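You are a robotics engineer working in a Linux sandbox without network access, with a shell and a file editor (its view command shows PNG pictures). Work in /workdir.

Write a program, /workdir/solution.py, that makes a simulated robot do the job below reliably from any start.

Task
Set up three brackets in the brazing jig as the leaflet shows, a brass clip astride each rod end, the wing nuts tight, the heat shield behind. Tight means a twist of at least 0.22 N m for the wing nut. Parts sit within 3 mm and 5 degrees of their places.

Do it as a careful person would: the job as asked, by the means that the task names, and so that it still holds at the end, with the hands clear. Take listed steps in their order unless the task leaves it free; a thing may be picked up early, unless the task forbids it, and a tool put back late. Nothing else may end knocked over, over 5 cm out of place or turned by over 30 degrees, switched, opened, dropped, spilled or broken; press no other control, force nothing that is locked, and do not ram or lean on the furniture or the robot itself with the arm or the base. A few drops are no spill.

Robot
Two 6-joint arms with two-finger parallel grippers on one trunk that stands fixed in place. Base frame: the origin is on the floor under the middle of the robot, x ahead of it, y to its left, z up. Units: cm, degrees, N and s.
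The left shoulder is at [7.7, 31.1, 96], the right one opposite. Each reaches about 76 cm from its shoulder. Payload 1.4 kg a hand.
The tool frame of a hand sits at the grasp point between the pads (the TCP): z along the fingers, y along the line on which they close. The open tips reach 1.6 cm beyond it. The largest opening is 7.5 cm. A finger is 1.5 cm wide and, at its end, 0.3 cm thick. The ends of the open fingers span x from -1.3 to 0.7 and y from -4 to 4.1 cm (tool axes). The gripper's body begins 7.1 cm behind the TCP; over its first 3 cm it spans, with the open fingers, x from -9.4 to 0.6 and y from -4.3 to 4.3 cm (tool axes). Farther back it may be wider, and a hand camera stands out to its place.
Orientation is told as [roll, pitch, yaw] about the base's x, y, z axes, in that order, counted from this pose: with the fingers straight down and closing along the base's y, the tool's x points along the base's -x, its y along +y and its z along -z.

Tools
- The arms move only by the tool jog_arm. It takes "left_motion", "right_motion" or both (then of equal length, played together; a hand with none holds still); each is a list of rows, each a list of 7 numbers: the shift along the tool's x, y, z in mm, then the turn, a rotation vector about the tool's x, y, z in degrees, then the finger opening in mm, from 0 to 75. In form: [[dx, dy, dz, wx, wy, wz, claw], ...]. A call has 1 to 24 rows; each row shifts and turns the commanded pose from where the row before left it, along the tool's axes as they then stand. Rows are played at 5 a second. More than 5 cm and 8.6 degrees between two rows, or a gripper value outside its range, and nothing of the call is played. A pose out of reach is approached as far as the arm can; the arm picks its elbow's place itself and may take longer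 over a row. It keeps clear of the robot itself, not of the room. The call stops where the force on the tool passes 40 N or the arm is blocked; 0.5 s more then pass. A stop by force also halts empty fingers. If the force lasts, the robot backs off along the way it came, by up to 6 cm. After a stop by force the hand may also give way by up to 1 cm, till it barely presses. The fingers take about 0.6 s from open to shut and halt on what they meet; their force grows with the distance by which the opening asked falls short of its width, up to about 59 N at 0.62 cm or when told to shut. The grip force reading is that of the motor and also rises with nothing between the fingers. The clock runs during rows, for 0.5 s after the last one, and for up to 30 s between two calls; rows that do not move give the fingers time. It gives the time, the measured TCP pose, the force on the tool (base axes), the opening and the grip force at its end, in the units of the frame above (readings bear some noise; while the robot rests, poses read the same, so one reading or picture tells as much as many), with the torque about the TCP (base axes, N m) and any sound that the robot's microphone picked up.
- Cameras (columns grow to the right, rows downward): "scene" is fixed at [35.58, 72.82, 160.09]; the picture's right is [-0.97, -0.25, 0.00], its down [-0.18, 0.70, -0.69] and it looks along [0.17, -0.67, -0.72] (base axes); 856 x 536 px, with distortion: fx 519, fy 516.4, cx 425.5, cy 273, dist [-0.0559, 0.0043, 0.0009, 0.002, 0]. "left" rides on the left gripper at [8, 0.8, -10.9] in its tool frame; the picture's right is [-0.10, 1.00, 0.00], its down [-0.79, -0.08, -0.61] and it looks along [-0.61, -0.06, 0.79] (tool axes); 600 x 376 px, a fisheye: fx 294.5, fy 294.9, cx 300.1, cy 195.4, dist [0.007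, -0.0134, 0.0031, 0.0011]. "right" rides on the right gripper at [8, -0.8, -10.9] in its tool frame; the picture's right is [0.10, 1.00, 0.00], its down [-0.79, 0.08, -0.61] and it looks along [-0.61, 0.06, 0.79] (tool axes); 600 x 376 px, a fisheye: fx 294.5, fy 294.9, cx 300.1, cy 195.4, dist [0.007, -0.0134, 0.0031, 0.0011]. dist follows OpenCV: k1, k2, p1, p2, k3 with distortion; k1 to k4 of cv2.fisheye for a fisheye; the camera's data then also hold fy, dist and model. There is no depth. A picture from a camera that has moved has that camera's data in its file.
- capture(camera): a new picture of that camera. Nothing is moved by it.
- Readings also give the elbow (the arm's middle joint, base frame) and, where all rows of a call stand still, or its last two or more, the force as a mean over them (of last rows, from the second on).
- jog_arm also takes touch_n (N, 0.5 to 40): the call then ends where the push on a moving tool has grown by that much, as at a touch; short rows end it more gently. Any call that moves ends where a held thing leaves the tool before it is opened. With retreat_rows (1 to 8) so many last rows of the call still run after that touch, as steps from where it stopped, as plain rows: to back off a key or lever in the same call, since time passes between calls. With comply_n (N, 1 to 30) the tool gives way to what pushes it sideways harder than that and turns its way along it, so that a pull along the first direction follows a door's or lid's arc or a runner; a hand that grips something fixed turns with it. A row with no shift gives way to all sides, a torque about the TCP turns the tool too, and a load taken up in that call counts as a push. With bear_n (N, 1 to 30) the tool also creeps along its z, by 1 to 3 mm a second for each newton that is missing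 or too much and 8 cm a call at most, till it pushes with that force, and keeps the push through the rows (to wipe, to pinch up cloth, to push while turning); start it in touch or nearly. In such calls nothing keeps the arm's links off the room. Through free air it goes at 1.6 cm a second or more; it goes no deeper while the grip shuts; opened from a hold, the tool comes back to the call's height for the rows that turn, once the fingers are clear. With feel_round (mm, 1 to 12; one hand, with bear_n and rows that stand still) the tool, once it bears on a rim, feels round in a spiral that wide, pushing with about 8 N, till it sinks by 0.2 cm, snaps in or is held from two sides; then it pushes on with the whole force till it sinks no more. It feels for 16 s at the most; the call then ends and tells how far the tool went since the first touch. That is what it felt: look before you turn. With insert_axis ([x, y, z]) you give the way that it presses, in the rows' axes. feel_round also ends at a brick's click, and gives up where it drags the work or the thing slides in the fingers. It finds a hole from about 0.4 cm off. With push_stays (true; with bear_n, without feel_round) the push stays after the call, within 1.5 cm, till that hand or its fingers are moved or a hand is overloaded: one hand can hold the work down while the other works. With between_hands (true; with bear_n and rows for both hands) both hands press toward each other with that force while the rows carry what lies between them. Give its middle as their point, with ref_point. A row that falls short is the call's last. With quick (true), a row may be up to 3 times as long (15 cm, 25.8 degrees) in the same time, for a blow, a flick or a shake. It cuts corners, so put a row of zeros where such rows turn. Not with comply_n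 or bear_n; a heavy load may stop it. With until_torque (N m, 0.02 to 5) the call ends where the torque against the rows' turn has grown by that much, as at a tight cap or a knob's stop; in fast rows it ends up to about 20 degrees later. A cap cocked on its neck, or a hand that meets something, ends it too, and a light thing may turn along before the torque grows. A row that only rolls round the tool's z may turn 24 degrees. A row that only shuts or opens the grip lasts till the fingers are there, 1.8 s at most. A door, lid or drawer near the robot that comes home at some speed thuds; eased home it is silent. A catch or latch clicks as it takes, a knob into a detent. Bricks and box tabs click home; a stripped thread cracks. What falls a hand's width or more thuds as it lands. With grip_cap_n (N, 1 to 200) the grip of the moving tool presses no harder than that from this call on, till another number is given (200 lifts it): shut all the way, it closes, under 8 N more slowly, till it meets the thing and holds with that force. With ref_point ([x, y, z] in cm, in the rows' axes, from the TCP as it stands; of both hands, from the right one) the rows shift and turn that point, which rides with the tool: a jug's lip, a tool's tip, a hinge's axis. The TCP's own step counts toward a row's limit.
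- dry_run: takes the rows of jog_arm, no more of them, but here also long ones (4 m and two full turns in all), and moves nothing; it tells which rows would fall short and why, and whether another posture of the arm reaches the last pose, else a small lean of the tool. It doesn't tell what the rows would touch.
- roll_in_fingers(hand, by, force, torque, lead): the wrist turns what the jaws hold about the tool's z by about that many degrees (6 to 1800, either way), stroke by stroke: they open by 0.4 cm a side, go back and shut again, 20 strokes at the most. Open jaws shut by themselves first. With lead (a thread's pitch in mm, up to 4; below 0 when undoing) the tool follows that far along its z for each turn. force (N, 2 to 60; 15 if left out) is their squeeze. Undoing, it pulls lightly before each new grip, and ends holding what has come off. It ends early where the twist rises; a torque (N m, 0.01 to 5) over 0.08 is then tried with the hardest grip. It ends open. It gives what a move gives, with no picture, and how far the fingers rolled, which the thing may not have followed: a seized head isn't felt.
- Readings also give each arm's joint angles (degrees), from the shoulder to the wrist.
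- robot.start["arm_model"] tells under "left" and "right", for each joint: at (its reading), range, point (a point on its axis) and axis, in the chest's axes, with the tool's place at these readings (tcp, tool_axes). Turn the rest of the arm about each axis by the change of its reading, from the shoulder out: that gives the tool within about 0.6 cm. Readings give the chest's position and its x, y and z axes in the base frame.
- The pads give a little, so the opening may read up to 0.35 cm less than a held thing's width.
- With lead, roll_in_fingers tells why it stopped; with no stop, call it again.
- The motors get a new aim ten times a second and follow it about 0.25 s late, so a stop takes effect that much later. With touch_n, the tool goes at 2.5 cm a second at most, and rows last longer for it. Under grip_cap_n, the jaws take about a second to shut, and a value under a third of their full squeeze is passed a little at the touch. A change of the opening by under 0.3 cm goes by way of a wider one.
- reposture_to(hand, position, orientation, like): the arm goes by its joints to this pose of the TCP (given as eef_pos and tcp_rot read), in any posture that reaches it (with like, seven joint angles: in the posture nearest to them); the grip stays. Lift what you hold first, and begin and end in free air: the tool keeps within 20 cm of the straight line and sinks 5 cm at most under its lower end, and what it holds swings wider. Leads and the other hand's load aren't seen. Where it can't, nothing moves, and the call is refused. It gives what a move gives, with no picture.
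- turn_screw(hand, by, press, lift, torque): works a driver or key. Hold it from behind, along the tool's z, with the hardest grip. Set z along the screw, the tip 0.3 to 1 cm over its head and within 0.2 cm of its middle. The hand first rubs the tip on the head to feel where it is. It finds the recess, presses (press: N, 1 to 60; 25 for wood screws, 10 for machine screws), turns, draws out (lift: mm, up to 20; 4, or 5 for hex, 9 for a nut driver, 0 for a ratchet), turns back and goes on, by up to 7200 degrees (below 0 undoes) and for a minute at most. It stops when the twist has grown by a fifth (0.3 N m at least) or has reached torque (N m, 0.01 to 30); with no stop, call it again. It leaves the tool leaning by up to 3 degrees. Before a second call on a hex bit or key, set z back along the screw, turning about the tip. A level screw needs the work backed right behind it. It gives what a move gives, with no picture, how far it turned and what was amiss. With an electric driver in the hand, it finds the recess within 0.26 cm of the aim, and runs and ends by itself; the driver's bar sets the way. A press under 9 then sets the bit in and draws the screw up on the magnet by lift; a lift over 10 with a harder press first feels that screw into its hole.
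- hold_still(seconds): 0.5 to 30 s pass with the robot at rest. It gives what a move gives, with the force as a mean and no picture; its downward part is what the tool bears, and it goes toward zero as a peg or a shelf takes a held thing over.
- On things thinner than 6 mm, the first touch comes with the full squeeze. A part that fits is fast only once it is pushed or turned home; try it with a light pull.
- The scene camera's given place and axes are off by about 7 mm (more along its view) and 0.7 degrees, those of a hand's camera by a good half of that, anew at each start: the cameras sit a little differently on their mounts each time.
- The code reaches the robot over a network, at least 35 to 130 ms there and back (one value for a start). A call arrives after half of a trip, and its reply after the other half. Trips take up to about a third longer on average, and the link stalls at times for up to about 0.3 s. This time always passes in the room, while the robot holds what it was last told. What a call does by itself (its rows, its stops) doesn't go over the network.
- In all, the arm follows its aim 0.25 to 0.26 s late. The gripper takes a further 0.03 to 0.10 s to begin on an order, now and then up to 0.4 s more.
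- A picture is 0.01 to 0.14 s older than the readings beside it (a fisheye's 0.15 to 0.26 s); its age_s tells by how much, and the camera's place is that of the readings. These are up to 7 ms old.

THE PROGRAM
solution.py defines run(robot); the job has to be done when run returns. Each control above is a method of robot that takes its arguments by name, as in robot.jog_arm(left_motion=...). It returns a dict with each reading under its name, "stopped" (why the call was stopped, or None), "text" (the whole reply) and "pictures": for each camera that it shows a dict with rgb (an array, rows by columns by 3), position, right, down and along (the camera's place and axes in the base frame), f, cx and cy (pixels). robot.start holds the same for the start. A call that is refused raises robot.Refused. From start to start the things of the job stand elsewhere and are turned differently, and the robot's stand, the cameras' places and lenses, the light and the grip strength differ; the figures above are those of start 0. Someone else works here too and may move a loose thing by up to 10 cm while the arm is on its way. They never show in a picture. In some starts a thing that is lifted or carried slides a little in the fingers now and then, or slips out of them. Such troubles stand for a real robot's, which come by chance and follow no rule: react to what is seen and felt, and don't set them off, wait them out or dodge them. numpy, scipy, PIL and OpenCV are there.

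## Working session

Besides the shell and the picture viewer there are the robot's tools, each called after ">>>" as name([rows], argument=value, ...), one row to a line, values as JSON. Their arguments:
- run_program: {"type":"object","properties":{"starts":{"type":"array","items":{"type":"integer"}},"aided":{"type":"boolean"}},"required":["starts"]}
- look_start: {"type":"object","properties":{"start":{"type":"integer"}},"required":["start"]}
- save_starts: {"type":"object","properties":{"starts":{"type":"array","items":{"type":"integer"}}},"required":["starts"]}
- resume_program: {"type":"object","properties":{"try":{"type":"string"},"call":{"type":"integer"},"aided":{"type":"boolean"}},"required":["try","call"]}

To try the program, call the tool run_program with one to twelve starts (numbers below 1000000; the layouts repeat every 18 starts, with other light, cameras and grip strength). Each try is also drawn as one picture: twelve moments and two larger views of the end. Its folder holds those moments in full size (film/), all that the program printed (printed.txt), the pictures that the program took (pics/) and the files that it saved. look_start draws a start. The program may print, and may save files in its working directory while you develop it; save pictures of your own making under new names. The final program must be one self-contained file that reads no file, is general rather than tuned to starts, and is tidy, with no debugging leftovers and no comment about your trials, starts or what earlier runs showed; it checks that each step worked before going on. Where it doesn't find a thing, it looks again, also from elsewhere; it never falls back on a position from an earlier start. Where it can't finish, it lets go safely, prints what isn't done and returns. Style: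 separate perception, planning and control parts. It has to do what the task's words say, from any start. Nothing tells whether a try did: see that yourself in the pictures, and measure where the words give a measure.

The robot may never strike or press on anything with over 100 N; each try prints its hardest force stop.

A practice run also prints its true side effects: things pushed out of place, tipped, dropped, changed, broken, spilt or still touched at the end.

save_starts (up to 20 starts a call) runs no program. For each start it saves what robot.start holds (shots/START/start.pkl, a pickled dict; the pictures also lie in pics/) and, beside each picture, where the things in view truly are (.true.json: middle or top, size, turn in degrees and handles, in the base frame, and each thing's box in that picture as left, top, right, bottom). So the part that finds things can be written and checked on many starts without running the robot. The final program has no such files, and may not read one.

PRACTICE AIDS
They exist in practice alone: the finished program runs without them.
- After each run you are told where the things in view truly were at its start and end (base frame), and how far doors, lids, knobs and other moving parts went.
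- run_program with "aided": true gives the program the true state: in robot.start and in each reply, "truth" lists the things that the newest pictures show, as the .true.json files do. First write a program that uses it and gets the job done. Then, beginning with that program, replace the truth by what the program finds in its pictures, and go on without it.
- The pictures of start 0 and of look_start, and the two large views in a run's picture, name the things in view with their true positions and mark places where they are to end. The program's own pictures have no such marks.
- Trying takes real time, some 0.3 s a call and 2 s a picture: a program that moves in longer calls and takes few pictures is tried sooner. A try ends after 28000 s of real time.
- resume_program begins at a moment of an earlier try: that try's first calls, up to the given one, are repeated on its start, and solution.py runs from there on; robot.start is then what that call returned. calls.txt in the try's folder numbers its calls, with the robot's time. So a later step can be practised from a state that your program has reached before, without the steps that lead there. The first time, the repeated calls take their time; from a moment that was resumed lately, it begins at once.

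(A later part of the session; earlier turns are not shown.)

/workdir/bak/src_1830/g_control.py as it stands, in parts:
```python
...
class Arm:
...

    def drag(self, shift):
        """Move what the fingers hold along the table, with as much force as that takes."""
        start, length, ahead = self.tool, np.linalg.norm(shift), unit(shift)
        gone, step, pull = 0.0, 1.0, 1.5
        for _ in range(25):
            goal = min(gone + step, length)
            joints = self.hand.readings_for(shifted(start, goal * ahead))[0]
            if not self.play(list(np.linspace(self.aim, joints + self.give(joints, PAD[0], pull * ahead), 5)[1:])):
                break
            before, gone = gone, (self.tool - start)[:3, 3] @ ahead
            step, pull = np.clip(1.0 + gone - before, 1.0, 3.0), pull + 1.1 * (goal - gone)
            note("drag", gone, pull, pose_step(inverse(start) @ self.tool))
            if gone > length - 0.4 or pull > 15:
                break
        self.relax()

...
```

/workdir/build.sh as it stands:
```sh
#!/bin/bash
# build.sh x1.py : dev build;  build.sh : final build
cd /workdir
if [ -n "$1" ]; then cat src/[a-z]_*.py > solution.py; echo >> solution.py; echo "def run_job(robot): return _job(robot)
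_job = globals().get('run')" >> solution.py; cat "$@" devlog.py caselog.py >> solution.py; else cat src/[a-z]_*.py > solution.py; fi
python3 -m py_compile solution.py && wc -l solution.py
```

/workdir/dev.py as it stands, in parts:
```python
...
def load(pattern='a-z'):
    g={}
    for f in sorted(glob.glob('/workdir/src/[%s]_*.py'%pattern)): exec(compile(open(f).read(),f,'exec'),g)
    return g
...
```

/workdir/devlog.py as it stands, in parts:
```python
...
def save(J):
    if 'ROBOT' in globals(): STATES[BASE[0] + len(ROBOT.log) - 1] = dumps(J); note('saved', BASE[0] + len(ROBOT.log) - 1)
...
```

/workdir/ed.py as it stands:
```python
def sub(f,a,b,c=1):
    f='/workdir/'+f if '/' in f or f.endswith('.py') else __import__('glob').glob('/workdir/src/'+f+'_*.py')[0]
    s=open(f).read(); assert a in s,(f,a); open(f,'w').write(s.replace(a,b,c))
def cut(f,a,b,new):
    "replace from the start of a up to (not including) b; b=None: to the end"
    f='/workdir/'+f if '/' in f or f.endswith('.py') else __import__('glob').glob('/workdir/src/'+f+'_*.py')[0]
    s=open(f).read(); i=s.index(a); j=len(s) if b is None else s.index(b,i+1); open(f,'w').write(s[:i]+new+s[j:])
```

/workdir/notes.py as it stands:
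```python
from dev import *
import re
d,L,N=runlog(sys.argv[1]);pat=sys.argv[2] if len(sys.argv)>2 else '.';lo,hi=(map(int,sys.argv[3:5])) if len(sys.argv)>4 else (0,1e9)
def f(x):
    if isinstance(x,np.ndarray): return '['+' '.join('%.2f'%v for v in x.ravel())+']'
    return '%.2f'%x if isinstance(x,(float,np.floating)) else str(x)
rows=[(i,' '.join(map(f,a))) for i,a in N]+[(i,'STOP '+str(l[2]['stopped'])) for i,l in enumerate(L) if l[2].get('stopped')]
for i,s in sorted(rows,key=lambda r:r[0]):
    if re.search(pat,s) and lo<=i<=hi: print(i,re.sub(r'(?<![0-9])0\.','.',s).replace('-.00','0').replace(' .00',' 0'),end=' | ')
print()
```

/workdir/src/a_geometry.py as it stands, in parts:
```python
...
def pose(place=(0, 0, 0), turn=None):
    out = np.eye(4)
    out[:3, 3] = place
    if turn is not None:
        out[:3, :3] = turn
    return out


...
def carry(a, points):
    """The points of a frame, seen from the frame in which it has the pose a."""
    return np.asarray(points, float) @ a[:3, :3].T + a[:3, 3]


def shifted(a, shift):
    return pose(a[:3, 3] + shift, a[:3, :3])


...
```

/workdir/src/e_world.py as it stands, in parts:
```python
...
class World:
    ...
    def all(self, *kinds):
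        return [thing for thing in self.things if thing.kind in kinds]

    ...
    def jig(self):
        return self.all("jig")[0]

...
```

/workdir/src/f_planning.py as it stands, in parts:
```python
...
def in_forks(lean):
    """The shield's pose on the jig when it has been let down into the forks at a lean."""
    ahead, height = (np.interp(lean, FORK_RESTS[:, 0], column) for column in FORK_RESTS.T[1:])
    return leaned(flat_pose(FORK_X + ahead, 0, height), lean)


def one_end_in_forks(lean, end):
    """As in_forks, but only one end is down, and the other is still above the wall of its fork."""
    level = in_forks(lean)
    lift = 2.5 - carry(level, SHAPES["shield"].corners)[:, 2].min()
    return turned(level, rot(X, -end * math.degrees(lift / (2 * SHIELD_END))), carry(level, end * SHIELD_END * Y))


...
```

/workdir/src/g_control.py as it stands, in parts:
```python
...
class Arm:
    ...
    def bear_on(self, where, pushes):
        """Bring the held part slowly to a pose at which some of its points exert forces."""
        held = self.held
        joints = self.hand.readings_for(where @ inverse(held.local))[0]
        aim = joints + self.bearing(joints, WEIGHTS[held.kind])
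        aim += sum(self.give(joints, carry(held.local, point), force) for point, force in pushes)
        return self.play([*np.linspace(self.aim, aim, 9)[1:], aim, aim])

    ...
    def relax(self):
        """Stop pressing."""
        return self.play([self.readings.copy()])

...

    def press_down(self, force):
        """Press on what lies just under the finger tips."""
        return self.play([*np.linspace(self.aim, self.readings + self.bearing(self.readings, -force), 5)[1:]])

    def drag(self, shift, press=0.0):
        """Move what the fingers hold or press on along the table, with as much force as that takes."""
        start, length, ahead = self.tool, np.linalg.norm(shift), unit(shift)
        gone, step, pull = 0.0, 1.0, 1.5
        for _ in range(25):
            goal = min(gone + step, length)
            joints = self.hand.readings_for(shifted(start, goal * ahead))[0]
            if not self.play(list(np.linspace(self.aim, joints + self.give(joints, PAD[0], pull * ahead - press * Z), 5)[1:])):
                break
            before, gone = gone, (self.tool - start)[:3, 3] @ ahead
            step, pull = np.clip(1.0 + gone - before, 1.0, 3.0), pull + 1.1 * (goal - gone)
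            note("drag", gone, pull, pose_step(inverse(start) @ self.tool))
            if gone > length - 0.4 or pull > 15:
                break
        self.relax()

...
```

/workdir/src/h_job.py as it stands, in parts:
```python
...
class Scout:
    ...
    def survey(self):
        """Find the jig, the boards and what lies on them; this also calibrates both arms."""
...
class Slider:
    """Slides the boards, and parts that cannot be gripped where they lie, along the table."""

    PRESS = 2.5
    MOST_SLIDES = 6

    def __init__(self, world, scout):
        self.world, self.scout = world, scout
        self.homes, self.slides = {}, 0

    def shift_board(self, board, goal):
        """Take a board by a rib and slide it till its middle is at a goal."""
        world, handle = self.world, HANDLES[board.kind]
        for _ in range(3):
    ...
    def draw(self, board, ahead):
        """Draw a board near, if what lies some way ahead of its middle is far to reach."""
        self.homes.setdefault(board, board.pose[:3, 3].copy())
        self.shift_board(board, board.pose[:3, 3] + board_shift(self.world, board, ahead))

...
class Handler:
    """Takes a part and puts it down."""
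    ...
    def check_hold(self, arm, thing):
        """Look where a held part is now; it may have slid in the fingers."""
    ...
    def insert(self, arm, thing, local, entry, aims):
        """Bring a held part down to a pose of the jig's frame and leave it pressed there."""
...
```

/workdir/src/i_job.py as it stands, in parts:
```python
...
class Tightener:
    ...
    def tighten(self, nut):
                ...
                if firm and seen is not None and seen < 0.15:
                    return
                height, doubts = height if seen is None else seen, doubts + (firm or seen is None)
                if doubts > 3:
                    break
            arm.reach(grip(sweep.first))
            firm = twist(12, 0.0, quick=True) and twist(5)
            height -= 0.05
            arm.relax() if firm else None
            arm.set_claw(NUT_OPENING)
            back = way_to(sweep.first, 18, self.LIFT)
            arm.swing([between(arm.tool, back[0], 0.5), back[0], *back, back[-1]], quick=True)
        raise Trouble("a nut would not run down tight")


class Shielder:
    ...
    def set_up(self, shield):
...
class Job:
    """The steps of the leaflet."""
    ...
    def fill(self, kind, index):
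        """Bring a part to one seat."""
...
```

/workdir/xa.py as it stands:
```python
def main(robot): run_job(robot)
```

```bash
cd /workdir && cat src/b_models.py
```

```text
# =============================================================================
# Models: the things of the job, the hand and the arm
# =============================================================================

TABLE = 74.0
BOARD = 74.9
JIG_TOP = 81.2
STATIONS = (11.5, 0.0, -11.5)
STUD_TOP = 3.7
FORK_X = 9.0
NEAREST = 17.0
TABLE_EDGE = -20.5
IN_HOLDERS = flat_pose(13.0, 0, 0)
PEDESTALS = (-11.45, -3.45, 4.6)
THREAD = 0.65


def ring(x, y, radius, z):
    return np.c_[arc(x, y, radius, count=17), np.full(17, z)]


def tube(a, b, radius):
    side = unit(np.cross(b - a, Z))
    section = arc(0, 0, radius, count=17)[:-1] @ np.array([side, Z])
    return np.r_[a + section, b + section]


def jig_shape():
    shape = Shape(0.3)
    shape.add(box((-10.78, 10.78), (-16.97, 16.97), (-0.8, 0)), keep=lambda a, b: min(a[2], b[2]) > -0.1)
    shape.add(box((-11.1, 11.1), (-17.5, 17.5), (TABLE - JIG_TOP, -0.8)), edges=False)
    shape.add(box((-10.5, 10.5), (-20.0, 20.0), (TABLE - JIG_TOP, TABLE - JIG_TOP + 0.6)), edges=False)
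    for y in STATIONS:
        shape.add(box((-7.97, -4.4), (y - 2.97, y + 4.17), (0, 0.76)))
        shape.add(box((-1.55, 6.4), (y - 2.57, y + 2.57), (0, 0.98)))
        shape.add([(u, v, z) for radius, z in ((2.02, 0.98), (2.02, 1.35), (1.88, 1.51))
                   for u, v in (*arc(3.02, y, radius, -90, 90, 13), (-1.55, y + radius), (-1.55, y - radius))], crease=60)
        shape.add(lathe(0, y, [(0.36, 1.51), (0.36, STUD_TOP - 0.08), (0.28, STUD_TOP)]), crease=80)
        for u, v, low, high in ((-7.38, 3.4, 0.76, 1.62), (-7.38, -0.8, 0.76, 1.62), (6.11, 0, 0.98, 2.1)):
            shape.add(lathe(u, y + v, [(0.27, low), (0.27, low + 0.58), (0.06, high)]), crease=80)
    for side in (1, -1):
        for face in (1, -1):
            shape.add([(FORK_X + face * x, side * y, z) for y in (9.42, 11.61)
                       for x, z in ((0.69, 0), (1.0, 0), (0.69, 2.1), (1.02, 2.74))], shade=-1, crease=170)
        shape.add(box((FORK_X - 1, FORK_X + 1), (side * 11.61, side * 11.84), (0, 1.93)), shade=-1, crease=170)
    return shape


def sheet_shape():
    shape = Shape().add(prism([(2.41, 4.9), (-2.41, 4.9), (-2.41, -3.16), (2.41, -4.93)], 0, 0.2), crease=170)
    return shape.mark(ring(-1.19, 3.47, 0.34, 0.2), Z).mark(ring(-1.19, -0.74, 0.34, 0.2), Z)


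def rod_shape():
    shape = Shape()
    bend = np.c_[arc(3.13, 0, 2.42, -90, 90, 11), np.full(11, 0.3)]
    for end in bend[[0, -1]]:
        shape.add(tube(end - 8.95 * X, end, 0.3), keep=lambda a, b: min(a[0], b[0]) < 0, crease=170)
    for a, b in zip(bend, bend[1:]):
        shape.add(tube(a, b, 0.3), keep=lambda p, q: np.linalg.norm(p - q) > 0.3, crease=170)
    return shape


def clip_shape():
    shape = Shape(0.1, brass=True)
    for side in (1, -1):
        shape.add(box((-0.6, 0.6), (side * 0.36, side * 0.5), (0, 0.68)), shade=1, crease=170)
    top = [(x, side * y, z) for x in (-0.6, 0.6) for side in (1, -1) for y, z in ((0.5, 0.68), (0.465, 0.78), (0.38, 0.82))]
    return shape.add(top, shade=1, crease=170)


def strap_shape():
    shape = Shape(0.2).add(box((-1, 1), (-3.19, 3.19), (0.39, 1.38)),
                           keep=lambda a, b: max(a[2], b[2]) > 1 or abs(a[1] - b[1]) > 1)
    for side in (1, -1):
        shape.add(box((-1, 1), (side * 2.82, side * 3.19), (0, 0.39)), keep=lambda a, b: min(a[2], b[2]) < 0.1)
    return shape.mark(ring(0, 0, 0.46, 1.38), Z).mark(ring(0, 0, 0.46, 0.39), -Z)


def nut_shape():
    shape = Shape(0.15).add(lathe(0, 0, [(0.85, 0), (0.85, 1.03)])).mark(ring(0, 0, 0.34, 1.03), Z)
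    wing = ((0.75, 0.1), (1.91, 1.19), (1.91, 1.76), (1.73, 2.04), (1.1, 2.04), (0.57, 1.03))
    for side in (1, -1):
        shape.add([(side * x, y, z) for y in (-0.19, 0.19) for x, z in wing], crease=170)
    return shape


def board_shape(blocks, plain=()):
    shape = Shape(0.5).add(box((-16, 16), (-12, 12), (-0.8, 0)))
    for index, (xs, ys, height) in enumerate([*blocks, *plain]):
        shape.add(box(xs, ys, (0, height)), edges=index < len(blocks))
    return shape


def finger_shape(side):
    """One finger, with its pad in the plane y = 0 of the tool frame."""
    tip = box((-0.79, 0.58), (0.06 * side, 0.3 * side), (1.6,))
    knee, root = ([(far, 0.06 * side, z), (near, 0.06 * side, z), (near, thick * side, z), (far / 2, thick * side * 0.55, z)]
                  for far, near, thick, z in ((-2.7, 0.67, 0.77, -1.29), (-4.54, 0.7, 2.0, -4.3)))
    shape = Shape(0.2)
    for points in (np.r_[tip, knee], np.r_[knee, root]):
        shape.add(points, shade=-1, keep=lambda a, b: abs(a[2] - b[2]) > 0.01 or a[2] > 1, crease=170)
    return shape.add(np.r_[root, box((-7.5, 0.8), (0, 3.0 * side), (-7.1,))], edges=False)


SHAPES = {
    "jig": jig_shape(), "sheet": sheet_shape(), "rod": rod_shape(), "clip": clip_shape(),
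    "strap": strap_shape(), "nut": nut_shape(),
    "shield": Shape(0.4).add(box((-0.6, 0.6), (-11.5, 11.5), (0, 7.6))),
    "sheet board": board_shape([((13 + face * 0.65, 13 + face * 1.68), (y - 1.12, y + 1.12), 1.83)
                                for face in (1, -1) for y in (8, -8)],
                               [((x - 1.24, x + 1.24), (2.2, 8.9), 0.9) for x in PEDESTALS]),
    "rod board": board_shape([((x - 0.48, x + 0.48), (-11.4, 11.4), 1.0) for x in (11.15, 2.5)]),
}
# Per part: how many, the period of its turn about the upright, and the ways in which it can lie.
UPRIGHT = np.eye(3)
KINDS = {
    "sheet": (3, 360, [UPRIGHT, rot(X, 180)]),
    "rod": (3, 360, [UPRIGHT]),
    "clip": (6, 180, [UPRIGHT, rot(X, 90), rot(Y, 90), rot(X, 180)]),
    "strap": (3, 180, [UPRIGHT, rot(Y, 90), rot(Y, 180)]),
    "nut": (3, 180, [UPRIGHT, rot(X, 180), rot(X, 110)]),
    "shield": (1, 180, [UPRIGHT, rot(Y, 90)]),
}
WEIGHTS = {"sheet": 0.4, "rod": 0.3, "clip": 0.0, "strap": 0.45, "nut": 0.1, "shield": 1.2}
# How far a part can shift and turn on its seat.
PLAY = {"sheet": ((0.05, 0.05, 0.02), (0.2, 0.2, 1.2)), "rod": ((0.08, 0.08, 0.02), (0.2, 0.2, 1.0)),
        "clip": ((0.3, 0.04, 0.02), (1.0, 1.0, 2.5)), "strap": ((0.06, 0.06, 0.03), (0.3, 0.3, 3.0)),
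        "nut": ((0.04, 0.04, 0.15), (1.0, 1.0, 8.0)), "shield": ((0.06, 0.08, 0.02), (0.1, 1.5, 0.3))}
FINGERS = {side: finger_shape(side) for side in (1, -1)}
PAD = np.array([(0.58, 0, 1.6), (-0.79, 0, 1.6), (-4.54, 0, -4.3), (0.7, 0, -4.3)])
PALM = Shape().add(box((-9.4, 0.9), (-4.6, 4.6), (-16.0, -6.6)), edges=False)


def pad_inset(points):
    """How far points of the tool frame lie inside the outline of the pads."""
    sides = unit(np.cross(Y, np.roll(PAD, -1, 0) - PAD))
    sides *= np.sign(((PAD.mean(0) - PAD) * sides).sum(1))[:, None]
    return (points @ sides.T - (PAD * sides).sum(1)).min(-1)


def hand_bodies(tool, opening):
    return [(FINGERS[side], tool @ pose((0, side * opening / 2, 0))) for side in (1, -1)] + [(PALM, tool)]


DOWN = np.diag([-1.0, 1.0, -1.0])
SHOULDERS = {"left": np.array([6.0, 30.0, 96.0]), "right": np.array([6.0, -30.0, 96.0])}
UPPER_ARM, FOREARM, ELBOW_BEND = 26.4, math.hypot(24.5, 6.0), math.degrees(math.atan2(6.0, 24.5))
WRIST_LINK, TOOL_OFFSET = 7.4, np.array([4.4, 0.0, 16.63])
JOINT_LIMITS = np.array([[-100, -40, 14, -88, -84, -118], [100, 100, 165, 88, 84, 118]])


def leaning(azimuth, tilt):
    """The tool's axes when its fingers lean from straight down toward an azimuth."""
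    return rot(Z, azimuth) @ rot(Y, -tilt) @ DOWN


def links(joints):
    """The frames of shoulder, elbow, the two wrist joints and tool, seen from the arm's foot."""
    frames = [pose(turn=rot(Z, joints[0])) @ pose((2, 0, 0), rot(Y, joints[1]))]
    frames.append(frames[-1] @ pose((0, 0, UPPER_ARM), rot(Y, joints[2])))
    frames.append(frames[-1] @ pose((-6.0, 0, 24.5), rot(Y, joints[3])))
    frames.append(frames[-1] @ pose((0, 0, WRIST_LINK), rot(X, -joints[4]) @ rot(Z, joints[5])))
    return frames + [frames[-1] @ pose(TOOL_OFFSET)]


def tool_pose(joints):
    return links(joints)[-1]


def joint_twists(joints):
    """For each joint a column: the step, seen from the arm's foot, by which one degree moves the tool."""
    shoulder, elbow, wrist, flange, _ = links(joints)
    points = np.array([np.zeros(3)] + [frame[:3, 3] for frame in (shoulder, elbow, wrist, flange, flange)])
    axes = np.array([Z, shoulder[:3, 1], elbow[:3, 1], wrist[:3, 1], -wrist[:3, 0], flange[:3, 2]])
    return np.c_[np.radians(np.cross(points, axes)), axes].T


def solve_joints(tools):
    """Joint angles for one tool pose or many, and how far the arm is from being stretched out."""
    turn = tools[..., :3, :3]
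    wrist = tools[..., :3, 3] - turn @ TOOL_OFFSET
    swing = np.arctan2(wrist[..., 1], wrist[..., 0])
    c, s = np.cos(swing)[..., None], np.sin(swing)[..., None]
    out, across, up = c * turn[..., 0, :] + s * turn[..., 1, :], c * turn[..., 1, :] - s * turn[..., 0, :], turn[..., 2, :]
    pitch = np.arctan2(out[..., 2], up[..., 2]) % math.tau
    radius = np.hypot(wrist[..., 0], wrist[..., 1]) - 2 - WRIST_LINK * np.sin(pitch)
    height = wrist[..., 2] - WRIST_LINK * np.cos(pitch)
    reach = np.hypot(radius, height)
    elbow = np.arccos(np.clip((reach ** 2 - UPPER_ARM ** 2 - FOREARM ** 2) / (2 * UPPER_ARM * FOREARM), -1, 1))
    lift = np.arctan2(radius, height) - np.arctan2(FOREARM * np.sin(elbow), UPPER_ARM + FOREARM * np.cos(elbow))
    elbow = elbow + math.radians(ELBOW_BEND)
    joints = [swing, lift, elbow, pitch - lift - elbow, np.arcsin(np.clip(across[..., 2], -1, 1)),
              np.arctan2(across[..., 0], across[..., 1])]
    return np.degrees(np.stack(joints, -1)), UPPER_ARM + FOREARM - reach


def room_to_limits(joints, slack):
    """Degrees to the nearest limit of a joint, below zero beyond it; 1 cm short of the stretched arm counts as 6."""
    return np.minimum(np.minimum(joints - JOINT_LIMITS[0], JOINT_LIMITS[1] - joints).min(-1), 6 * slack - 2)
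```

```bash
cd /workdir && cat > xb.py <<'E'
MAXCALLS=330
def main(robot):
    global save
    J=Job(robot);W=J.world;J.scout.survey()
    J.fill('sheet',0);save(J)
    J.slider.draw(W.all('sheet board')[0],13.0);save(J)
    off=.45*(1 if W.jig.pose[1,3]<-7 else -1)
    def lower(arm,shield,lean):
        end=-1 if off>0 else 1
        level,tipped=in_forks(lean),one_end_in_forks(lean,end)
        J.handler.insert(arm,shield,shifted(tipped,off*Y),2.74-carry(level,shield.shape.corners)[:,2].min(),Handler.AIMS)
        arm.bear_on(W.jig.pose@shifted(level,off*Y),[(11.5*Y,-.5*Z),(-11.5*Y,-.5*Z)]);J.handler.check_hold(arm,shield)
    J.shielder.lower=lower;save=lambda j:0
    try: J.shielder.set_up(W.all('shield')[0])
    except Trouble as e: print(e)
E
./build.sh xb.py; python3 -c "
import pickle;j=pickle.load(open('jigs.pkl','rb'));print(j)"; cat caselog.py; ls runs | tail -12
```

```text
2739 solution.py
{0: array([61.3 , -3.15, 81.2 ]), 1: array([55.7 ,  3.15, 81.2 ]), 2: array([46.6, -4.2, 81.2]), 3: array([50.1, -4.9, 81.2]), 4: array([ 55.35, -10.5 ,  81.2 ]), 5: array([58.85, -4.55, 81.2 ]), 6: array([53.6, -9.8, 81.2]), 7: array([56.4 , -4.55, 81.2 ]), 8: array([50.1, -4.9, 81.2]), 9: array([50.45, -6.65, 81.2 ]), 10: array([59.9 , -5.95, 81.2 ]), 11: array([55.7 , -0.35, 81.2 ]), 12: array([56.4, -1.4, 81.2]), 13: array([53.25,  5.6 , 81.2 ]), 14: array([61.65, -7.  , 81.2 ]), 15: array([ 60.6, -11.9,  81.2]), 16: array([60.25, -4.55, 81.2 ]), 17: array([56.75, 10.15, 81.2 ])}

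CASES, _depth = [], [0]
def _record(name):
    inner = getattr(World, name)
    def outer(self, view, *args):
        if not _depth[0]:
            import io, zlib
            f = io.BytesIO(); ids = {id(v): ('shape', k) for k, v in SHAPES.items()}
            ids.update({id(v): ('class', k) for k, v in globals().items() if isinstance(v, type) and k[0].isupper() and k != 'Rotation'})
            class P(pickle.Pickler):
                def persistent_id(s, o): return ids.get(id(o))
            P(f).dump((self, args))
            CASES.append((len(ROBOT.log) - 1, name, getattr(args[0], 'kind', args[0]) if args else '', zlib.compress(f.getvalue(), 1)))
        _depth[0] += 1
        try: return inner(self, view, *args)
        finally: _depth[0] -= 1
    setattr(World, name, outer)
for _n in ('follow_widely', 'follow_held', 'reconsider', 'sits', 'choose', 'discover', 'follow_parts'):
    if hasattr(World, _n): _record(_n)
_run = run
def run(robot):
    _run(robot); pickle.dump(CASES, open('cases.pkl', 'wb'))
028_start8
029_start101
029_start120
030_start12
030_start3
031_start13
031_start3
033_start4
033_start7
034_start7
035_start7
036_start7
```

>>> run_program(starts=[3,6])

```text
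start 3: the program ran to its end; ended at 249 s after 139 calls; force stops 0; side effects: none; picture: runs/037_start3/film.png
truly, at the start (base frame, cm): sheet offcut middle [38.5, 33.9, 75.9], turned -88.0 degrees; bent rod middle [57.5, -30.4, 76.2], turned -89.0 degrees; clamp strap middle [51.0, -56.6, 74.7], turned 161.0 degrees; brass clip middle [39.0, 24.6, 75.3], turned -90.0 degrees; brass clip middle [39.1, 19.8, 75.3], turned -97.0 degrees; sheet offcut middle [46.5, 34.0, 75.9], turned -93.0 degrees; bent rod middle [57.5, -38.6, 76.2], turned -92.0 degrees; clamp strap middle [67.9, -18.8, 74.7], turned -6.0 degrees; brass clip middle [46.5, 24.7, 75.3], turned -83.0 degrees; brass clip middle [46.6, 19.9, 75.3], turned -90.0 degrees; sheet offcut middle [54.5, 34.1, 75.9], turned -89.0 degrees; bent rod middle [57.5, -46.8, 76.2], turned -89.0 degrees; clamp strap middle [43.8, -50.2, 75.3], turned 90.0 degrees; brass clip middle [54.0, 24.7, 75.3], turned -76.0 degrees; brass clip middle [54.1, 20.0, 75.3], turned -83.0 degrees; heat shield middle [63.0, 29.0, 78.7], turned -90.0 degrees
truly, at the end (base frame, cm): sheet offcut middle [44.4, -17.2, 82.1], turned -90.0 degrees; bent rod middle [57.5, -30.4, 76.2], turned -89.0 degrees; clamp strap middle [51.0, -56.6, 74.7], turned 161.0 degrees; sheet offcut middle [39.5, 33.9, 75.9], turned -91.0 degrees; bent rod middle [57.5, -38.6, 76.2], turned -92.0 degrees; clamp strap middle [67.9, -18.8, 74.7], turned -6.0 degrees; brass clip middle [39.8, 24.6, 75.3], turned -81.0 degrees; brass clip middle [40.0, 19.7, 75.3], turned -88.0 degrees; sheet offcut middle [47.5, 34.1, 75.9], turned -87.0 degrees; bent rod middle [57.5, -46.8, 76.2], turned -89.0 degrees; clamp strap middle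 [43.8, -50.2, 75.3], turned 90.0 degrees; brass clip middle [47.3, 24.8, 75.3], turned -74.0 degrees; brass clip middle [47.5, 20.0, 75.3], turned -81.0 degrees; heat shield middle [59.6, -5.5, 85.0], turned -90.0 degrees; wing nut middle [37.6, -31.1, 75.9], turned -90.0 degrees; wing nut middle [37.6, -38.6, 75.9], turned -70.0 degrees
real 380 cpu 38 calls 140

start 6: the program ran to its end; ended at 249 s after 149 calls; force stops 0; side effects: none; picture: runs/037_start6/film.png
truly, at the start (base frame, cm): sheet offcut middle [43.3, 43.0, 75.9], turned -85.0 degrees; bent rod middle [64.4, -19.2, 76.2], turned -88.0 degrees; clamp strap middle [48.2, -20.1, 75.6], turned 99.0 degrees; brass clip middle [44.2, 33.7, 75.3], turned -87.0 degrees; brass clip middle [44.4, 28.9, 75.3], turned -94.0 degrees; sheet offcut middle [51.3, 43.4, 75.9], turned -90.0 degrees; bent rod middle [64.5, -27.4, 76.2], turned -91.0 degrees; clamp strap middle [39.7, -17.0, 75.1], turned 98.0 degrees; sheet offcut middle [59.3, 43.7, 75.9], turned -86.0 degrees; bent rod middle [64.7, -35.6, 76.2], turned -88.0 degrees; clamp strap middle [49.4, -44.8, 74.7], turned -73.0 degrees; heat shield middle [68.0, 39.0, 78.7], turned -87.0 degrees; wing nut middle [44.5, -20.2, 75.9], turned -89.0 degrees; wing nut middle [44.7, -27.7, 75.9], turned -69.0 degrees; wing nut middle [44.8, -35.2, 75.9], turned -49.0 degrees; sheet board middle [55.0, 38.4, 75.4], turned -87.0 degrees
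truly, at the end (base frame, cm): sheet offcut middle [49.4, -7.1, 82.1], turned -90.0 degrees; bent rod middle [64.4, -19.2, 76.2], turned -88.0 degrees; clamp strap middle [48.2, -20.1, 75.6], turned 99.0 degrees; sheet offcut middle [39.7, 43.2, 75.9], turned -89.0 degrees; bent rod middle [64.5, -27.4, 76.2], turned -91.0 degrees; clamp strap middle [39.7, -17.0, 75.1], turned 98.0 degrees; sheet offcut middle [47.7, 43.7, 75.9], turned -85.0 degrees; bent rod middle [64.7, -35.6, 76.2], turned -88.0 degrees; clamp strap middle [49.4, -44.8, 74.7], turned -73.0 degrees; brass clip middle [48.2, 29.6, 75.3], turned -79.0 degrees; heat shield middle [64.6, 4.5, 85.0], turned -90.0 degrees; wing nut middle [44.5, -20.2, 75.9], turned -89.0 degrees; wing nut middle [44.7, -27.7, 75.9], turned -69.0 degrees; wing nut middle [44.8, -35.2, 75.9], turned -49.0 degrees; bracket leaflet middle [87.4, 12.1, 87.3], turned -90.0 degrees; sheet board middle [43.5, 38.3, 75.4], turned -86.0 degrees
real 397 cpu 36 calls 150
```

```bash
cd /workdir; for s in 3 6; do echo == $s; python3 notes.py 037_start$s '^(shield|recognise|push|trouble|wall|level|right|down|held|board|grip|resync|STOP)' | tail -32; done
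```

```text
== 3
48 grip sheet 4.82 4.76 27.60 [.12 0 .05 -7.83 -.03 -7.14] | 51 held sheet .86 [-.28 .02 1.69 -102.16 -99.17 41.68] | 55 held sheet .91 [-.27 .02 1.69 -102.00 -98.97 41.69] | 58 held sheet .90 [-.27 .02 1.70 -102.00 -98.90 41.59] | 63 held sheet .85 [-.28 .02 1.72 -102.03 -98.82 41.53] | 63 down [0 0 .05 .06 .11 .15] | 84 board [42.68 28.86 74.91] 1.70 | 87 recognise .91 [.23 -.01 .03 .09 -.03 .03] | 87 shield seen False [13.19 .01 .05 .07 .01 .03] | 87 shield left [.00 4.12 7.58] (6, 14, 20) | 99 grip shield 1.20 1.17 42.40 [-.05 .35 .27 4.76 -.01 2.26] | 102 held shield .88 [-.31 -.09 8.42 -110.04 109.19 -29.53] | 105 held shield .94 [-.25 -.12 8.43 -110.37 109.34 -28.90] | 108 held shield .96 [-.18 -.13 8.43 -110.73 109.56 -28.35] | 115 held shield .97 [-.12 -.14 8.44 -110.96 109.70 -27.97] | 115 down [.33 -.11 .44 -1.28 -2.62 .13] | 118 held shield .98 [-.05 -.14 8.45 -111.25 109.92 -27.54] | 119 right [7.64 3.51 7.07] | 120 right [7.98 3.68 6.49] | 121 right [8.51 4.00 5.86] | 126 recognise .54 [.37 -.67 .65 -4.25 .83 .65] | 126 recognise .30 [.07 -.24 .09 -3.78 -1.01 3.79] | 126 recognise .94 [.13 -.40 0 -.34 -.44 -.25] | 126 shield seen True [9.09 -.60 1.04 -5.23 -.40 -.22] | 133 push -1 .61 [-.32 .46 -.21 .99 -.27 -.74] | 139 recognise .92 [.15 -.02 -.07 -.16 -.60 -.46] | 139 recognise .44 [-.40 .02 -.09 -4.09 2.43 .90] | 139 recognise .40 [-.28 .21 -.32 2.32 -2.36 -1.64] | 139 shield seen True [9.11 .03 -.04 -.17 -.54 -.45] | 
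== 6
48 grip sheet 4.82 4.76 33.90 [-.03 .03 .06 -6.34 -.40 -7.67] | 51 held sheet .91 [.34 0 1.18 -108.60 -105.17 34.01] | 55 held sheet .90 [.34 0 1.18 -108.69 -105.20 34.03] | 58 held sheet .91 [.33 0 1.19 -108.73 -105.18 34.08] | 67 held sheet .88 [.35 .01 1.18 -107.96 -104.44 34.98] | 67 down [0 -.03 .03 -.31 -.55 .25] | 89 board [42.92 38.29 74.89] 3.87 | 92 recognise .91 [.24 -.02 .01 .06 .02 .05] | 92 shield seen False [13.19 -.01 .04 .04 .06 .04] | 92 shield left [.00 .58 7.40] (0, 24, 30) | 101 grip shield 1.20 1.18 35.90 [-.15 -.07 .06 -.22 -.25 -.11] | 104 held shield .91 [.72 -.10 7.39 -127.04 126.67 .83] | 107 held shield .93 [.67 -.14 7.40 -126.75 126.42 .70] | 110 held shield .93 [.60 -.14 7.46 -126.45 126.21 .02] | 113 held shield .94 [.57 -.14 7.49 -126.32 126.15 -.26] | 123 held shield .92 [.43 -.13 7.48 -126.00 125.44 -1.44] | 123 down [.13 -.22 -.12 -.29 -1.99 -.40] | 126 held shield .93 [.30 -.13 7.54 -125.51 124.91 -2.61] | 127 right [6.87 .76 6.77] | 128 right [7.75 .36 6.50] | 129 right [8.39 1.42 5.77] | 135 recognise .51 [.38 -.41 .69 -4.66 1.23 .27] | 135 recognise .33 [.02 0 -.03 .04 .29 .26] | 135 recognise .96 [.11 -.13 .05 -.26 -.61 -.02] | 135 shield seen True [9.09 -.36 1.04 -5.16 -.56 .01] | 142 push -1 .37 [-.37 .46 -.21 .23 -.70 -.24] | 149 recognise .96 [.13 0 -.08 -.14 -.50 -.30] | 149 recognise .40 [-.05 .20 -.16 1.15 .76 .19] | 149 recognise .57 [-.09 .35 -.76 4.36 -1.81 -.73] | 149 shield seen True [9.09 .04 -.05 -.14 -.45 -.30] | 
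```

```bash
cd /workdir && python3 - <<'E'
from ed import *
sub('h','''    """Slides the boards, and parts that cannot be gripped where they lie, along the table."""

    PRESS = 2.5
    MOST_SLIDES = 6
''','''    """Slides the boards along the table."""
''')
sub('h','self.homes, self.slides = {}, 0','self.homes = {}')
cut('g','    def press_down(self','    def drag(self','')
sub('g','''    def drag(self, shift, press=0.0):
        """Move what the fingers hold or press on along the table''','''    def drag(self, shift):
        """Move what the fingers hold along the table''')
sub('g','pull * ahead - press * Z','pull * ahead')
sub('i','''            arm.relax() if firm else None
''','''            if firm:
                arm.relax()
''')
E
cat ed.py; ./build.sh xa.py
```

```text
def sub(f,a,b,c=1):
    f='/workdir/'+f if '/' in f or f.endswith('.py') else __import__('glob').glob('/workdir/src/'+f+'_*.py')[0]
    s=open(f).read(); assert a in s,(f,a); open(f,'w').write(s.replace(a,b,c))
def cut(f,a,b,new):
    "replace from the start of a up to (not including) b; b=None: to the end"
    f='/workdir/'+f if '/' in f or f.endswith('.py') else __import__('glob').glob('/workdir/src/'+f+'_*.py')[0]
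    s=open(f).read(); i=s.index(a); j=len(s) if b is None else s.index(b,i+1); open(f,'w').write(s[:i]+new+s[j:])
2719 solution.py
```

>>> run_program(starts=[198,199])

```text
start 198: the program ran to its end; ended at 3086 s after 1940 calls; force stops 0; side effects: none; picture: runs/038_start198/film.png
truly, at the start (base frame, cm): sheet offcut middle [48.7, 35.6, 75.9], turned -91.0 degrees; bent rod middle [68.8, -29.2, 76.2], turned -87.0 degrees; clamp strap middle [57.2, -31.9, 75.6], turned -80.0 degrees; brass clip middle [48.7, 26.3, 75.3], turned -93.0 degrees; brass clip middle [48.4, 21.5, 75.3], turned -100.0 degrees; sheet offcut middle [56.6, 35.2, 75.9], turned -96.0 degrees; bent rod middle [69.1, -37.4, 76.2], turned -90.0 degrees; clamp strap middle [58.0, -44.6, 75.6], turned 112.0 degrees; brass clip middle [56.2, 25.9, 75.3], turned -86.0 degrees; brass clip middle [55.9, 21.1, 75.3], turned -93.0 degrees; sheet offcut middle [64.6, 34.8, 75.9], turned -92.0 degrees; bent rod middle [69.4, -45.6, 76.2], turned -86.0 degrees; clamp strap middle [48.6, -53.5, 74.7], turned 149.0 degrees; brass clip middle [63.7, 25.5, 75.3], turned -79.0 degrees; brass clip middle [63.4, 20.7, 75.3], turned -86.0 degrees; heat shield middle [72.9, 29.3, 78.7], turned -93.0 degrees
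truly, at the end (base frame, cm): sheet offcut middle [54.4, -17.2, 82.1], turned -90.0 degrees; bent rod middle [60.5, 6.0, 82.5], turned -91.0 degrees; clamp strap middle [60.6, 5.9, 83.1], turned -94.0 degrees; brass clip middle [55.8, -14.6, 82.6], turned -90.0 degrees; brass clip middle [55.6, -19.5, 82.6], turned -91.0 degrees; sheet offcut middle [54.4, -5.7, 82.1], turned -90.0 degrees; bent rod middle [60.5, -5.6, 82.5], turned -90.0 degrees; clamp strap middle [60.6, -5.6, 83.1], turned 90.0 degrees; brass clip middle [55.8, -3.2, 82.6], turned -90.0 degrees; brass clip middle [55.8, -8.0, 82.6], turned -91.0 degrees; sheet offcut middle [54.4, 5.8, 82.1], turned -90.0 degrees; bent rod middle [60.5, -17.1, 82.5], turned -90.0 degrees; clamp strap middle [60.6, -17.2, 83.1], turned 88.0 degrees; brass clip middle [55.4, 8.4, 82.6], turned -90.0 degrees; brass clip middle [55.7, 3.6, 82.6], turned -89.0 degrees; heat shield middle [69.6, -5.6, 85.0], turned -90.0 degrees
Not done: the right bracket, from its nut on: a nut would not run down tight.
real 5348 cpu 342 calls 1941

start 199: the program ran to its end; ended at 2229 s after 1340 calls; force stops 8, the hardest at 40 N; side effects: none; picture: runs/038_start199/film.png
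truly, at the start (base frame, cm): sheet offcut middle [42.1, 43.1, 75.9], turned -87.0 degrees; bent rod middle [62.5, -20.4, 76.2], turned -89.0 degrees; clamp strap middle [39.7, -1.6, 74.7], turned -59.0 degrees; brass clip middle [42.8, 33.8, 75.3], turned -89.0 degrees; brass clip middle [42.8, 29.0, 75.3], turned -96.0 degrees; sheet offcut middle [50.1, 43.3, 75.9], turned -92.0 degrees; bent rod middle [62.5, -28.6, 76.2], turned -92.0 degrees; clamp strap middle [41.2, -44.0, 74.7], turned 161.0 degrees; brass clip middle [50.3, 34.0, 75.3], turned -82.0 degrees; brass clip middle [50.3, 29.2, 75.3], turned -89.0 degrees; sheet offcut middle [58.1, 43.4, 75.9], turned -88.0 degrees; bent rod middle [62.5, -36.8, 76.2], turned -88.0 degrees; clamp strap middle [56.1, -45.8, 74.7], turned 96.0 degrees; brass clip middle [57.8, 34.1, 75.3], turned -75.0 degrees; brass clip middle [57.8, 29.3, 75.3], turned -82.0 degrees; heat shield middle [66.7, 38.5, 78.7], turned -89.0 degrees
truly, at the end (base frame, cm): sheet offcut middle [49.4, -7.2, 82.1], turned -90.0 degrees; bent rod middle [55.5, 15.9, 82.5], turned -91.0 degrees; clamp strap middle [55.7, -7.1, 83.1], turned -87.0 degrees; brass clip middle [50.6, -9.5, 82.6], turned -91.0 degrees; brass clip middle [50.6, -4.6, 82.6], turned -89.0 degrees; sheet offcut middle [49.4, 4.4, 82.1], turned -89.0 degrees; bent rod middle [55.5, -7.1, 82.5], turned -91.0 degrees; clamp strap middle [55.7, 15.9, 83.1], turned -92.0 degrees; brass clip middle [50.6, 18.3, 82.6], turned -91.0 degrees; brass clip middle [50.7, 13.6, 82.6], turned -91.0 degrees; sheet offcut middle [49.4, 15.8, 82.1], turned -90.0 degrees; bent rod middle [55.5, 4.4, 82.5], turned -90.0 degrees; clamp strap middle [55.7, 4.4, 83.1], turned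 86.0 degrees; brass clip middle [50.6, 2.0, 82.6], turned -90.0 degrees; brass clip middle [50.8, 6.8, 82.6], turned -90.0 degrees; heat shield middle [53.3, 38.7, 76.2], turned -89.0 degrees
Not done: the heat shield, the shield stands neither in its holders nor in the forks.
Not done: the sheet board, it is not back in its place.
real 3960 cpu 401 calls 1341
```

```bash
cd /workdir; for s in 198 199; do echo == $s; python3 notes.py 038_start$s '^(leg|trouble|amiss|resync|STOP|saved|board|shield|twist)' | sed 's/ | /\n/g' | grep -v 'STOP.*torque grew' | tr '\n' '|' | cut -c1-9000; echo; done; cat t40.py
```

```text
== 198
39 saved 39|39 leg sheet 0 left 17.81 [50.08 36.11 75.90] 49.95 4.82|68 leg sheet 0 right 7.20 [55.71 -4.91 82.38] 49.22 4.82|74 trouble a sheet is not where it was seen|84 leg sheet 0 right 10.36 [56.37 -7.68 82.44] 50.48 4.82|132 board [52.64 30.15 74.89] -1.37|132 saved 132|132 leg sheet 1 left 10.36 [49.23 35.38 75.91] 50.33 4.82|171 saved 171|171 leg sheet 2 left 8.44 [57.20 35.20 75.91] 40.25 4.82|202 trouble a sheet is held awkwardly|202 leg sheet 2 left 8.29 [57.17 35.23 75.90] 39.99 4.82|229 saved 229|229 leg rod 0 right 9.24 [71.06 -37.25 76.16] 53.40 5.44|278 trouble the rod has shifted too far in the fingers|278 leg rod 0 right 9.05 [70.71 -28.99 76.16] 53.30 5.44|311 trouble the rod has shifted too far in the fingers|311 leg rod 0 right 9.74 [70.36 -29.19 76.39] 54.64 5.44|343 saved 343|343 leg rod 1 right 7.26 [71.08 -37.13 76.24] 40.07 5.44|371 saved 371|371 leg rod 2 right 8.20 [70.85 -45.54 76.21] 50.20 5.44|402 saved 402|402 leg clip 0 left 15.23 [41.40 21.24 75.30] 15.02 1.00|432 leg clip 0 right 8.76 [43.39 22.29 75.30] 44.74 1.00|463 saved 463|463 leg clip 1 left 15.23 [41.56 26.09 75.30] 15.03 1.00|491 leg clip 1 right 8.76 [43.34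 22.38 75.28] 45.74 1.00|529 trouble a clip does not sit right|529 leg clip 1 right 10.52 [57.99 -14.47 82.64] 24.87 1.00|558 saved 558|558 leg clip 2 left 8.83 [49.01 21.13 75.30] 49.94 1.00|590 trouble a clip does not sit right|590 leg clip 2 right 10.57 [57.44 -7.80 82.63] 29.99 1.00|622 trouble a clip does not sit right|622 leg clip 2 right 10.57 [57.33 -7.64 82.62] 30.16 1.00|655 trouble a clip does not sit right|671 leg clip 2 right 10.57 [57.41 -7.62 82.73] 30.36 1.00|704 trouble a clip does not sit right|704 leg clip 2 right 10.59 [57.61 -7.76 82.64] 29.89 1.00|735 saved 735|735 leg clip 3 left 8.71 [49.24 26.00 75.31] 39.99 1.00|769 trouble a clip does not sit right|769 leg clip 3 right 10.64 [57.48 -2.95 82.64] 35.04 1.00|802 trouble a clip does not sit right|802 leg clip 3 right 10.65 [57.64 -2.94 82.64] 34.89 1.00|833 trouble a clip does not sit right|833 leg clip 3 right 10.65 [57.67 -2.93 82.64] 34.86 1.00|876 trouble a clip does not sit right|876 leg clip 3 right 10.71 [57.65 -2.77 82.61] 39.15 1.00|909 trouble a clip does not sit right|909 leg clip 3 right 10.64 [57.69 -2.93 82.64] 34.89 1.00|940 trouble a clip does not sit right|940 leg clip 3 right 10.64 [57.44 -2.93 82.64] 34.94 1.00|972 trouble a clip does not sit right|972 leg clip 3 right 10.64 [57.37 -2.93 82.63] 34.94 1.00|1002 trouble a clip does not sit right|1002 leg clip 3 right 10.64 [57.43 -2.91 82.64] 34.93 1.00|1031 saved 1031|1031 leg clip 4 left 8.57 [56.75 21.01 75.30] 29.82 1.00|1065 saved 1065|1065 leg clip 5 left 8.52 [56.82 25.83 75.30] 25.17 1.00|1105 amiss []|1105 saved 1105|1105 leg strap 0 right 7.98 [58.77 -31.71 75.58] 55.04 6.38|1135 saved 1135|1135 leg strap 1 right 6.47 [59.57 -44.45 75.56] 46.02 6.38|1165 saved 1165|1168 leg strap 2 right 6.45 [50.15 -53.35 74.69] 35.55 6.38|1200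 saved 1200|1200 leg nut 0 right 13.67 [50.77 -37.88 75.90] 45.00 1.70|1232 leg nut 0 left 6.88 [43.53 22.38 75.97] 50.68 1.70|1273 twist 84|1279 saved 1279|1376 saved 1376|1376 leg nut 1 right 7.30 [51.05 -45.39 75.91] 50.11 1.70|1441 twist 84|1447 saved 1447|1590 saved 1590|1590 leg nut 2 right 6.82 [50.60 -30.37 75.90] 39.90 1.70|1606 resync [.02 -4.78 7.12 -4.04 -.44 2.72]|1618 twist 84|1624 saved 1624|1833 resync [.41 -2.59 1.27 -2.47 -4.27 -1.93]|1846 amiss []|1846 saved 1846|1863 board [46.78 29.77 74.89] -.23|1866 shield seen False [13.13 .04 .03 .08 .43 .27]|1866 shield left [.00 4.58 7.40] (6, 42, 52)|1880 saved 1880|1905 saved 1905|1908 shield seen True [9.10 .06 .01 -.04 -1.17 -.39]|1908 saved 1908|1919 amiss []|1938 board [61.35 30.29 74.89] -.61||

== 199
39 saved 39|39 leg sheet 0 left 8.46 [40.78 42.93 75.91] 30.11 4.82|72 saved 72|72 leg sheet 1 left 6.66 [48.83 43.08 75.91] 5.09 4.82|103 saved 103|103 leg sheet 2 left 6.51 [56.92 43.27 75.89] 5.16 4.82|134 saved 134|134 leg rod 0 right 14.00 [61.38 -20.70 76.20] 40.21 5.44|166 leg rod 0 left 6.74 [54.42 4.11 82.52] 25.39 5.44|197 saved 197|197 leg rod 1 right 7.26 [61.51 -37.15 76.20] 39.57 5.44|228 saved 228|228 leg rod 2 right 6.74 [61.58 -28.90 76.19] 24.00 5.44|258 saved 258|258 leg clip 0 left 8.71 [41.63 33.50 75.31] 39.99 1.00|290 saved 290|290 leg clip 1 left 8.53 [41.21 28.66 75.31] 24.97 1.00|319 saved 319|319 leg clip 2 left 8.47 [56.52 33.80 75.31] 15.05 1.00|349 saved 349|349 leg clip 3 left 8.47 [56.60 29.02 75.31] 14.94 1.00|383 trouble a clip does not sit right|383 leg clip 3 left 10.47 [49.48 6.56 82.62] 15.05 1.00|413 saved 413|419 leg clip 4 left 8.47 [48.95 28.92 75.30] 15.05 1.00|419 resync [.04 .61 -.93 4.97 -.15 .44]|446 saved 446|496 resync [.07 .87 -1.42 7.09 -.48 -.46]|500 leg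 clip 5 left 8.47 [48.73 33.99 75.30] 15.04 1.00|538 amiss []|538 saved 538|541 leg strap 0 right 12.81 [39.91 -44.12 74.70] 25.10 6.38|552 trouble a strap slipped out of the fingers|552 STOP stopped in row 5 (right hand): the held thing left the tool; the commanded pose is now the measured one|555 leg strap 0 right 12.81 [39.91 -44.09 74.70] 24.94 6.38|584 leg strap 0 left 6.47 [44.61 -20.63 75.58] 44.40 6.38|626 saved 626|626 leg strap 1 right 6.41 [54.93 -45.96 74.68] 41.76 6.38|752 trouble a strap would not go in|752 leg strap 1 right 6.41 [54.87 -45.63 74.81] 42.24 6.38|786 saved 786|796 leg strap 2 right 6.33 [38.29 -1.65 74.71] 26.08 6.38|826 saved 826|826 leg nut 0 left 6.89 [41.26 -28.68 75.90] 50.03 1.70|877 twist 77|883 saved 883|949 saved 949|949 leg nut 1 right 6.88 [41.00 -19.39 75.91] 49.78 1.70|977 twist 84|983 saved 983|1072 saved 1072|1072 leg nut 2 right 6.67 [41.26 -36.25 75.90] 29.91 1.70|1115 twist 98|1121 saved 1121|1219 amiss []|1219 saved 1219|1237 board [42.65 38.16 74.89] 1.39|1237 resync [.00 .26 -.22 5.05 -.30 -.52]|1241 shield seen False [13.18 0 .08 -.01 .02 -.01]|1241 shield left [.00 -.35 7.55] (2, 16, 22)|1256 STOP stopped (left hand): the force on the tool passed its limit at 40 N (the readings are from after the stop); the commanded pose is now the measured one|1257 saved 1257|1257 resync [.04 .52 -2.63 11.10 -.97 -.41]|1259 STOP stopped in row 4 (left hand): the force on the tool passed its limit at 40 N (the readings are from after the stop); the commanded pose is now the measured one|1260 STOP stopped in row 3 (left hand): the force on the tool passed its limit at 40 N (the readings are from after the stop); the commanded pose is now the measured one|1261 STOP stopped in row 3 (left hand): the force on the tool passed its limit at 40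 N (the readings are from after the stop); the commanded pose is now the measured one|1262 STOP stopped in row 10 (left hand): the force on the tool passed its limit at 40 N (the readings are from after the stop); the commanded pose is now the measured one|1263 STOP stopped in row 3 (left hand): the force on the tool passed its limit at 40 N (the readings are from after the stop); the commanded pose is now the measured one|1265 STOP stopped in row 8 (left hand): the force on the tool passed its limit at 40 N (the readings are from after the stop); the commanded pose is now the measured one|1266 STOP stopped in row 2 (left hand): the force on the tool passed its limit at 40 N (the readings are from after the stop); the commanded pose is now the measured one|1277 trouble the left arm is blocked|1277 resync [.06 1.95 -3.20 2.55 .48 -.08]|1290 saved 1290|1304 amiss []|1316 board [42.71 38.22 74.89] 1.42|1326 board [42.71 38.22 74.89] 1.42|1326 resync [-.23 .12 .28 6.18 .51 .26]|1337 board [42.71 38.22 74.89] 1.42|1337 resync [-.02 .49 -.69 6.09 .22 .77]||

import pickle,sys,collections,numpy as np
log,notes=pickle.load(open('runs/%s/log.pkl'%sys.argv[1],'rb'))
T=collections.Counter();N=collections.Counter()
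prev=0
for n,k,r in log[1:]:
    c=r.get('clock',prev)
    dt=c-prev;prev=c
    if n=='jog_arm':
        rows=k.get('left_motion') or k.get('right_motion')
        t=len(rows)*.2+.5
        T['jog rows']+=len(rows)*.2;T['jog tail']+=.5;T['jog rest']+=dt-t;N['jog']+=1
    else: T[n]+=dt;N[n]+=1
print({k:round(v) for k,v in T.items()},dict(N),prev)
```

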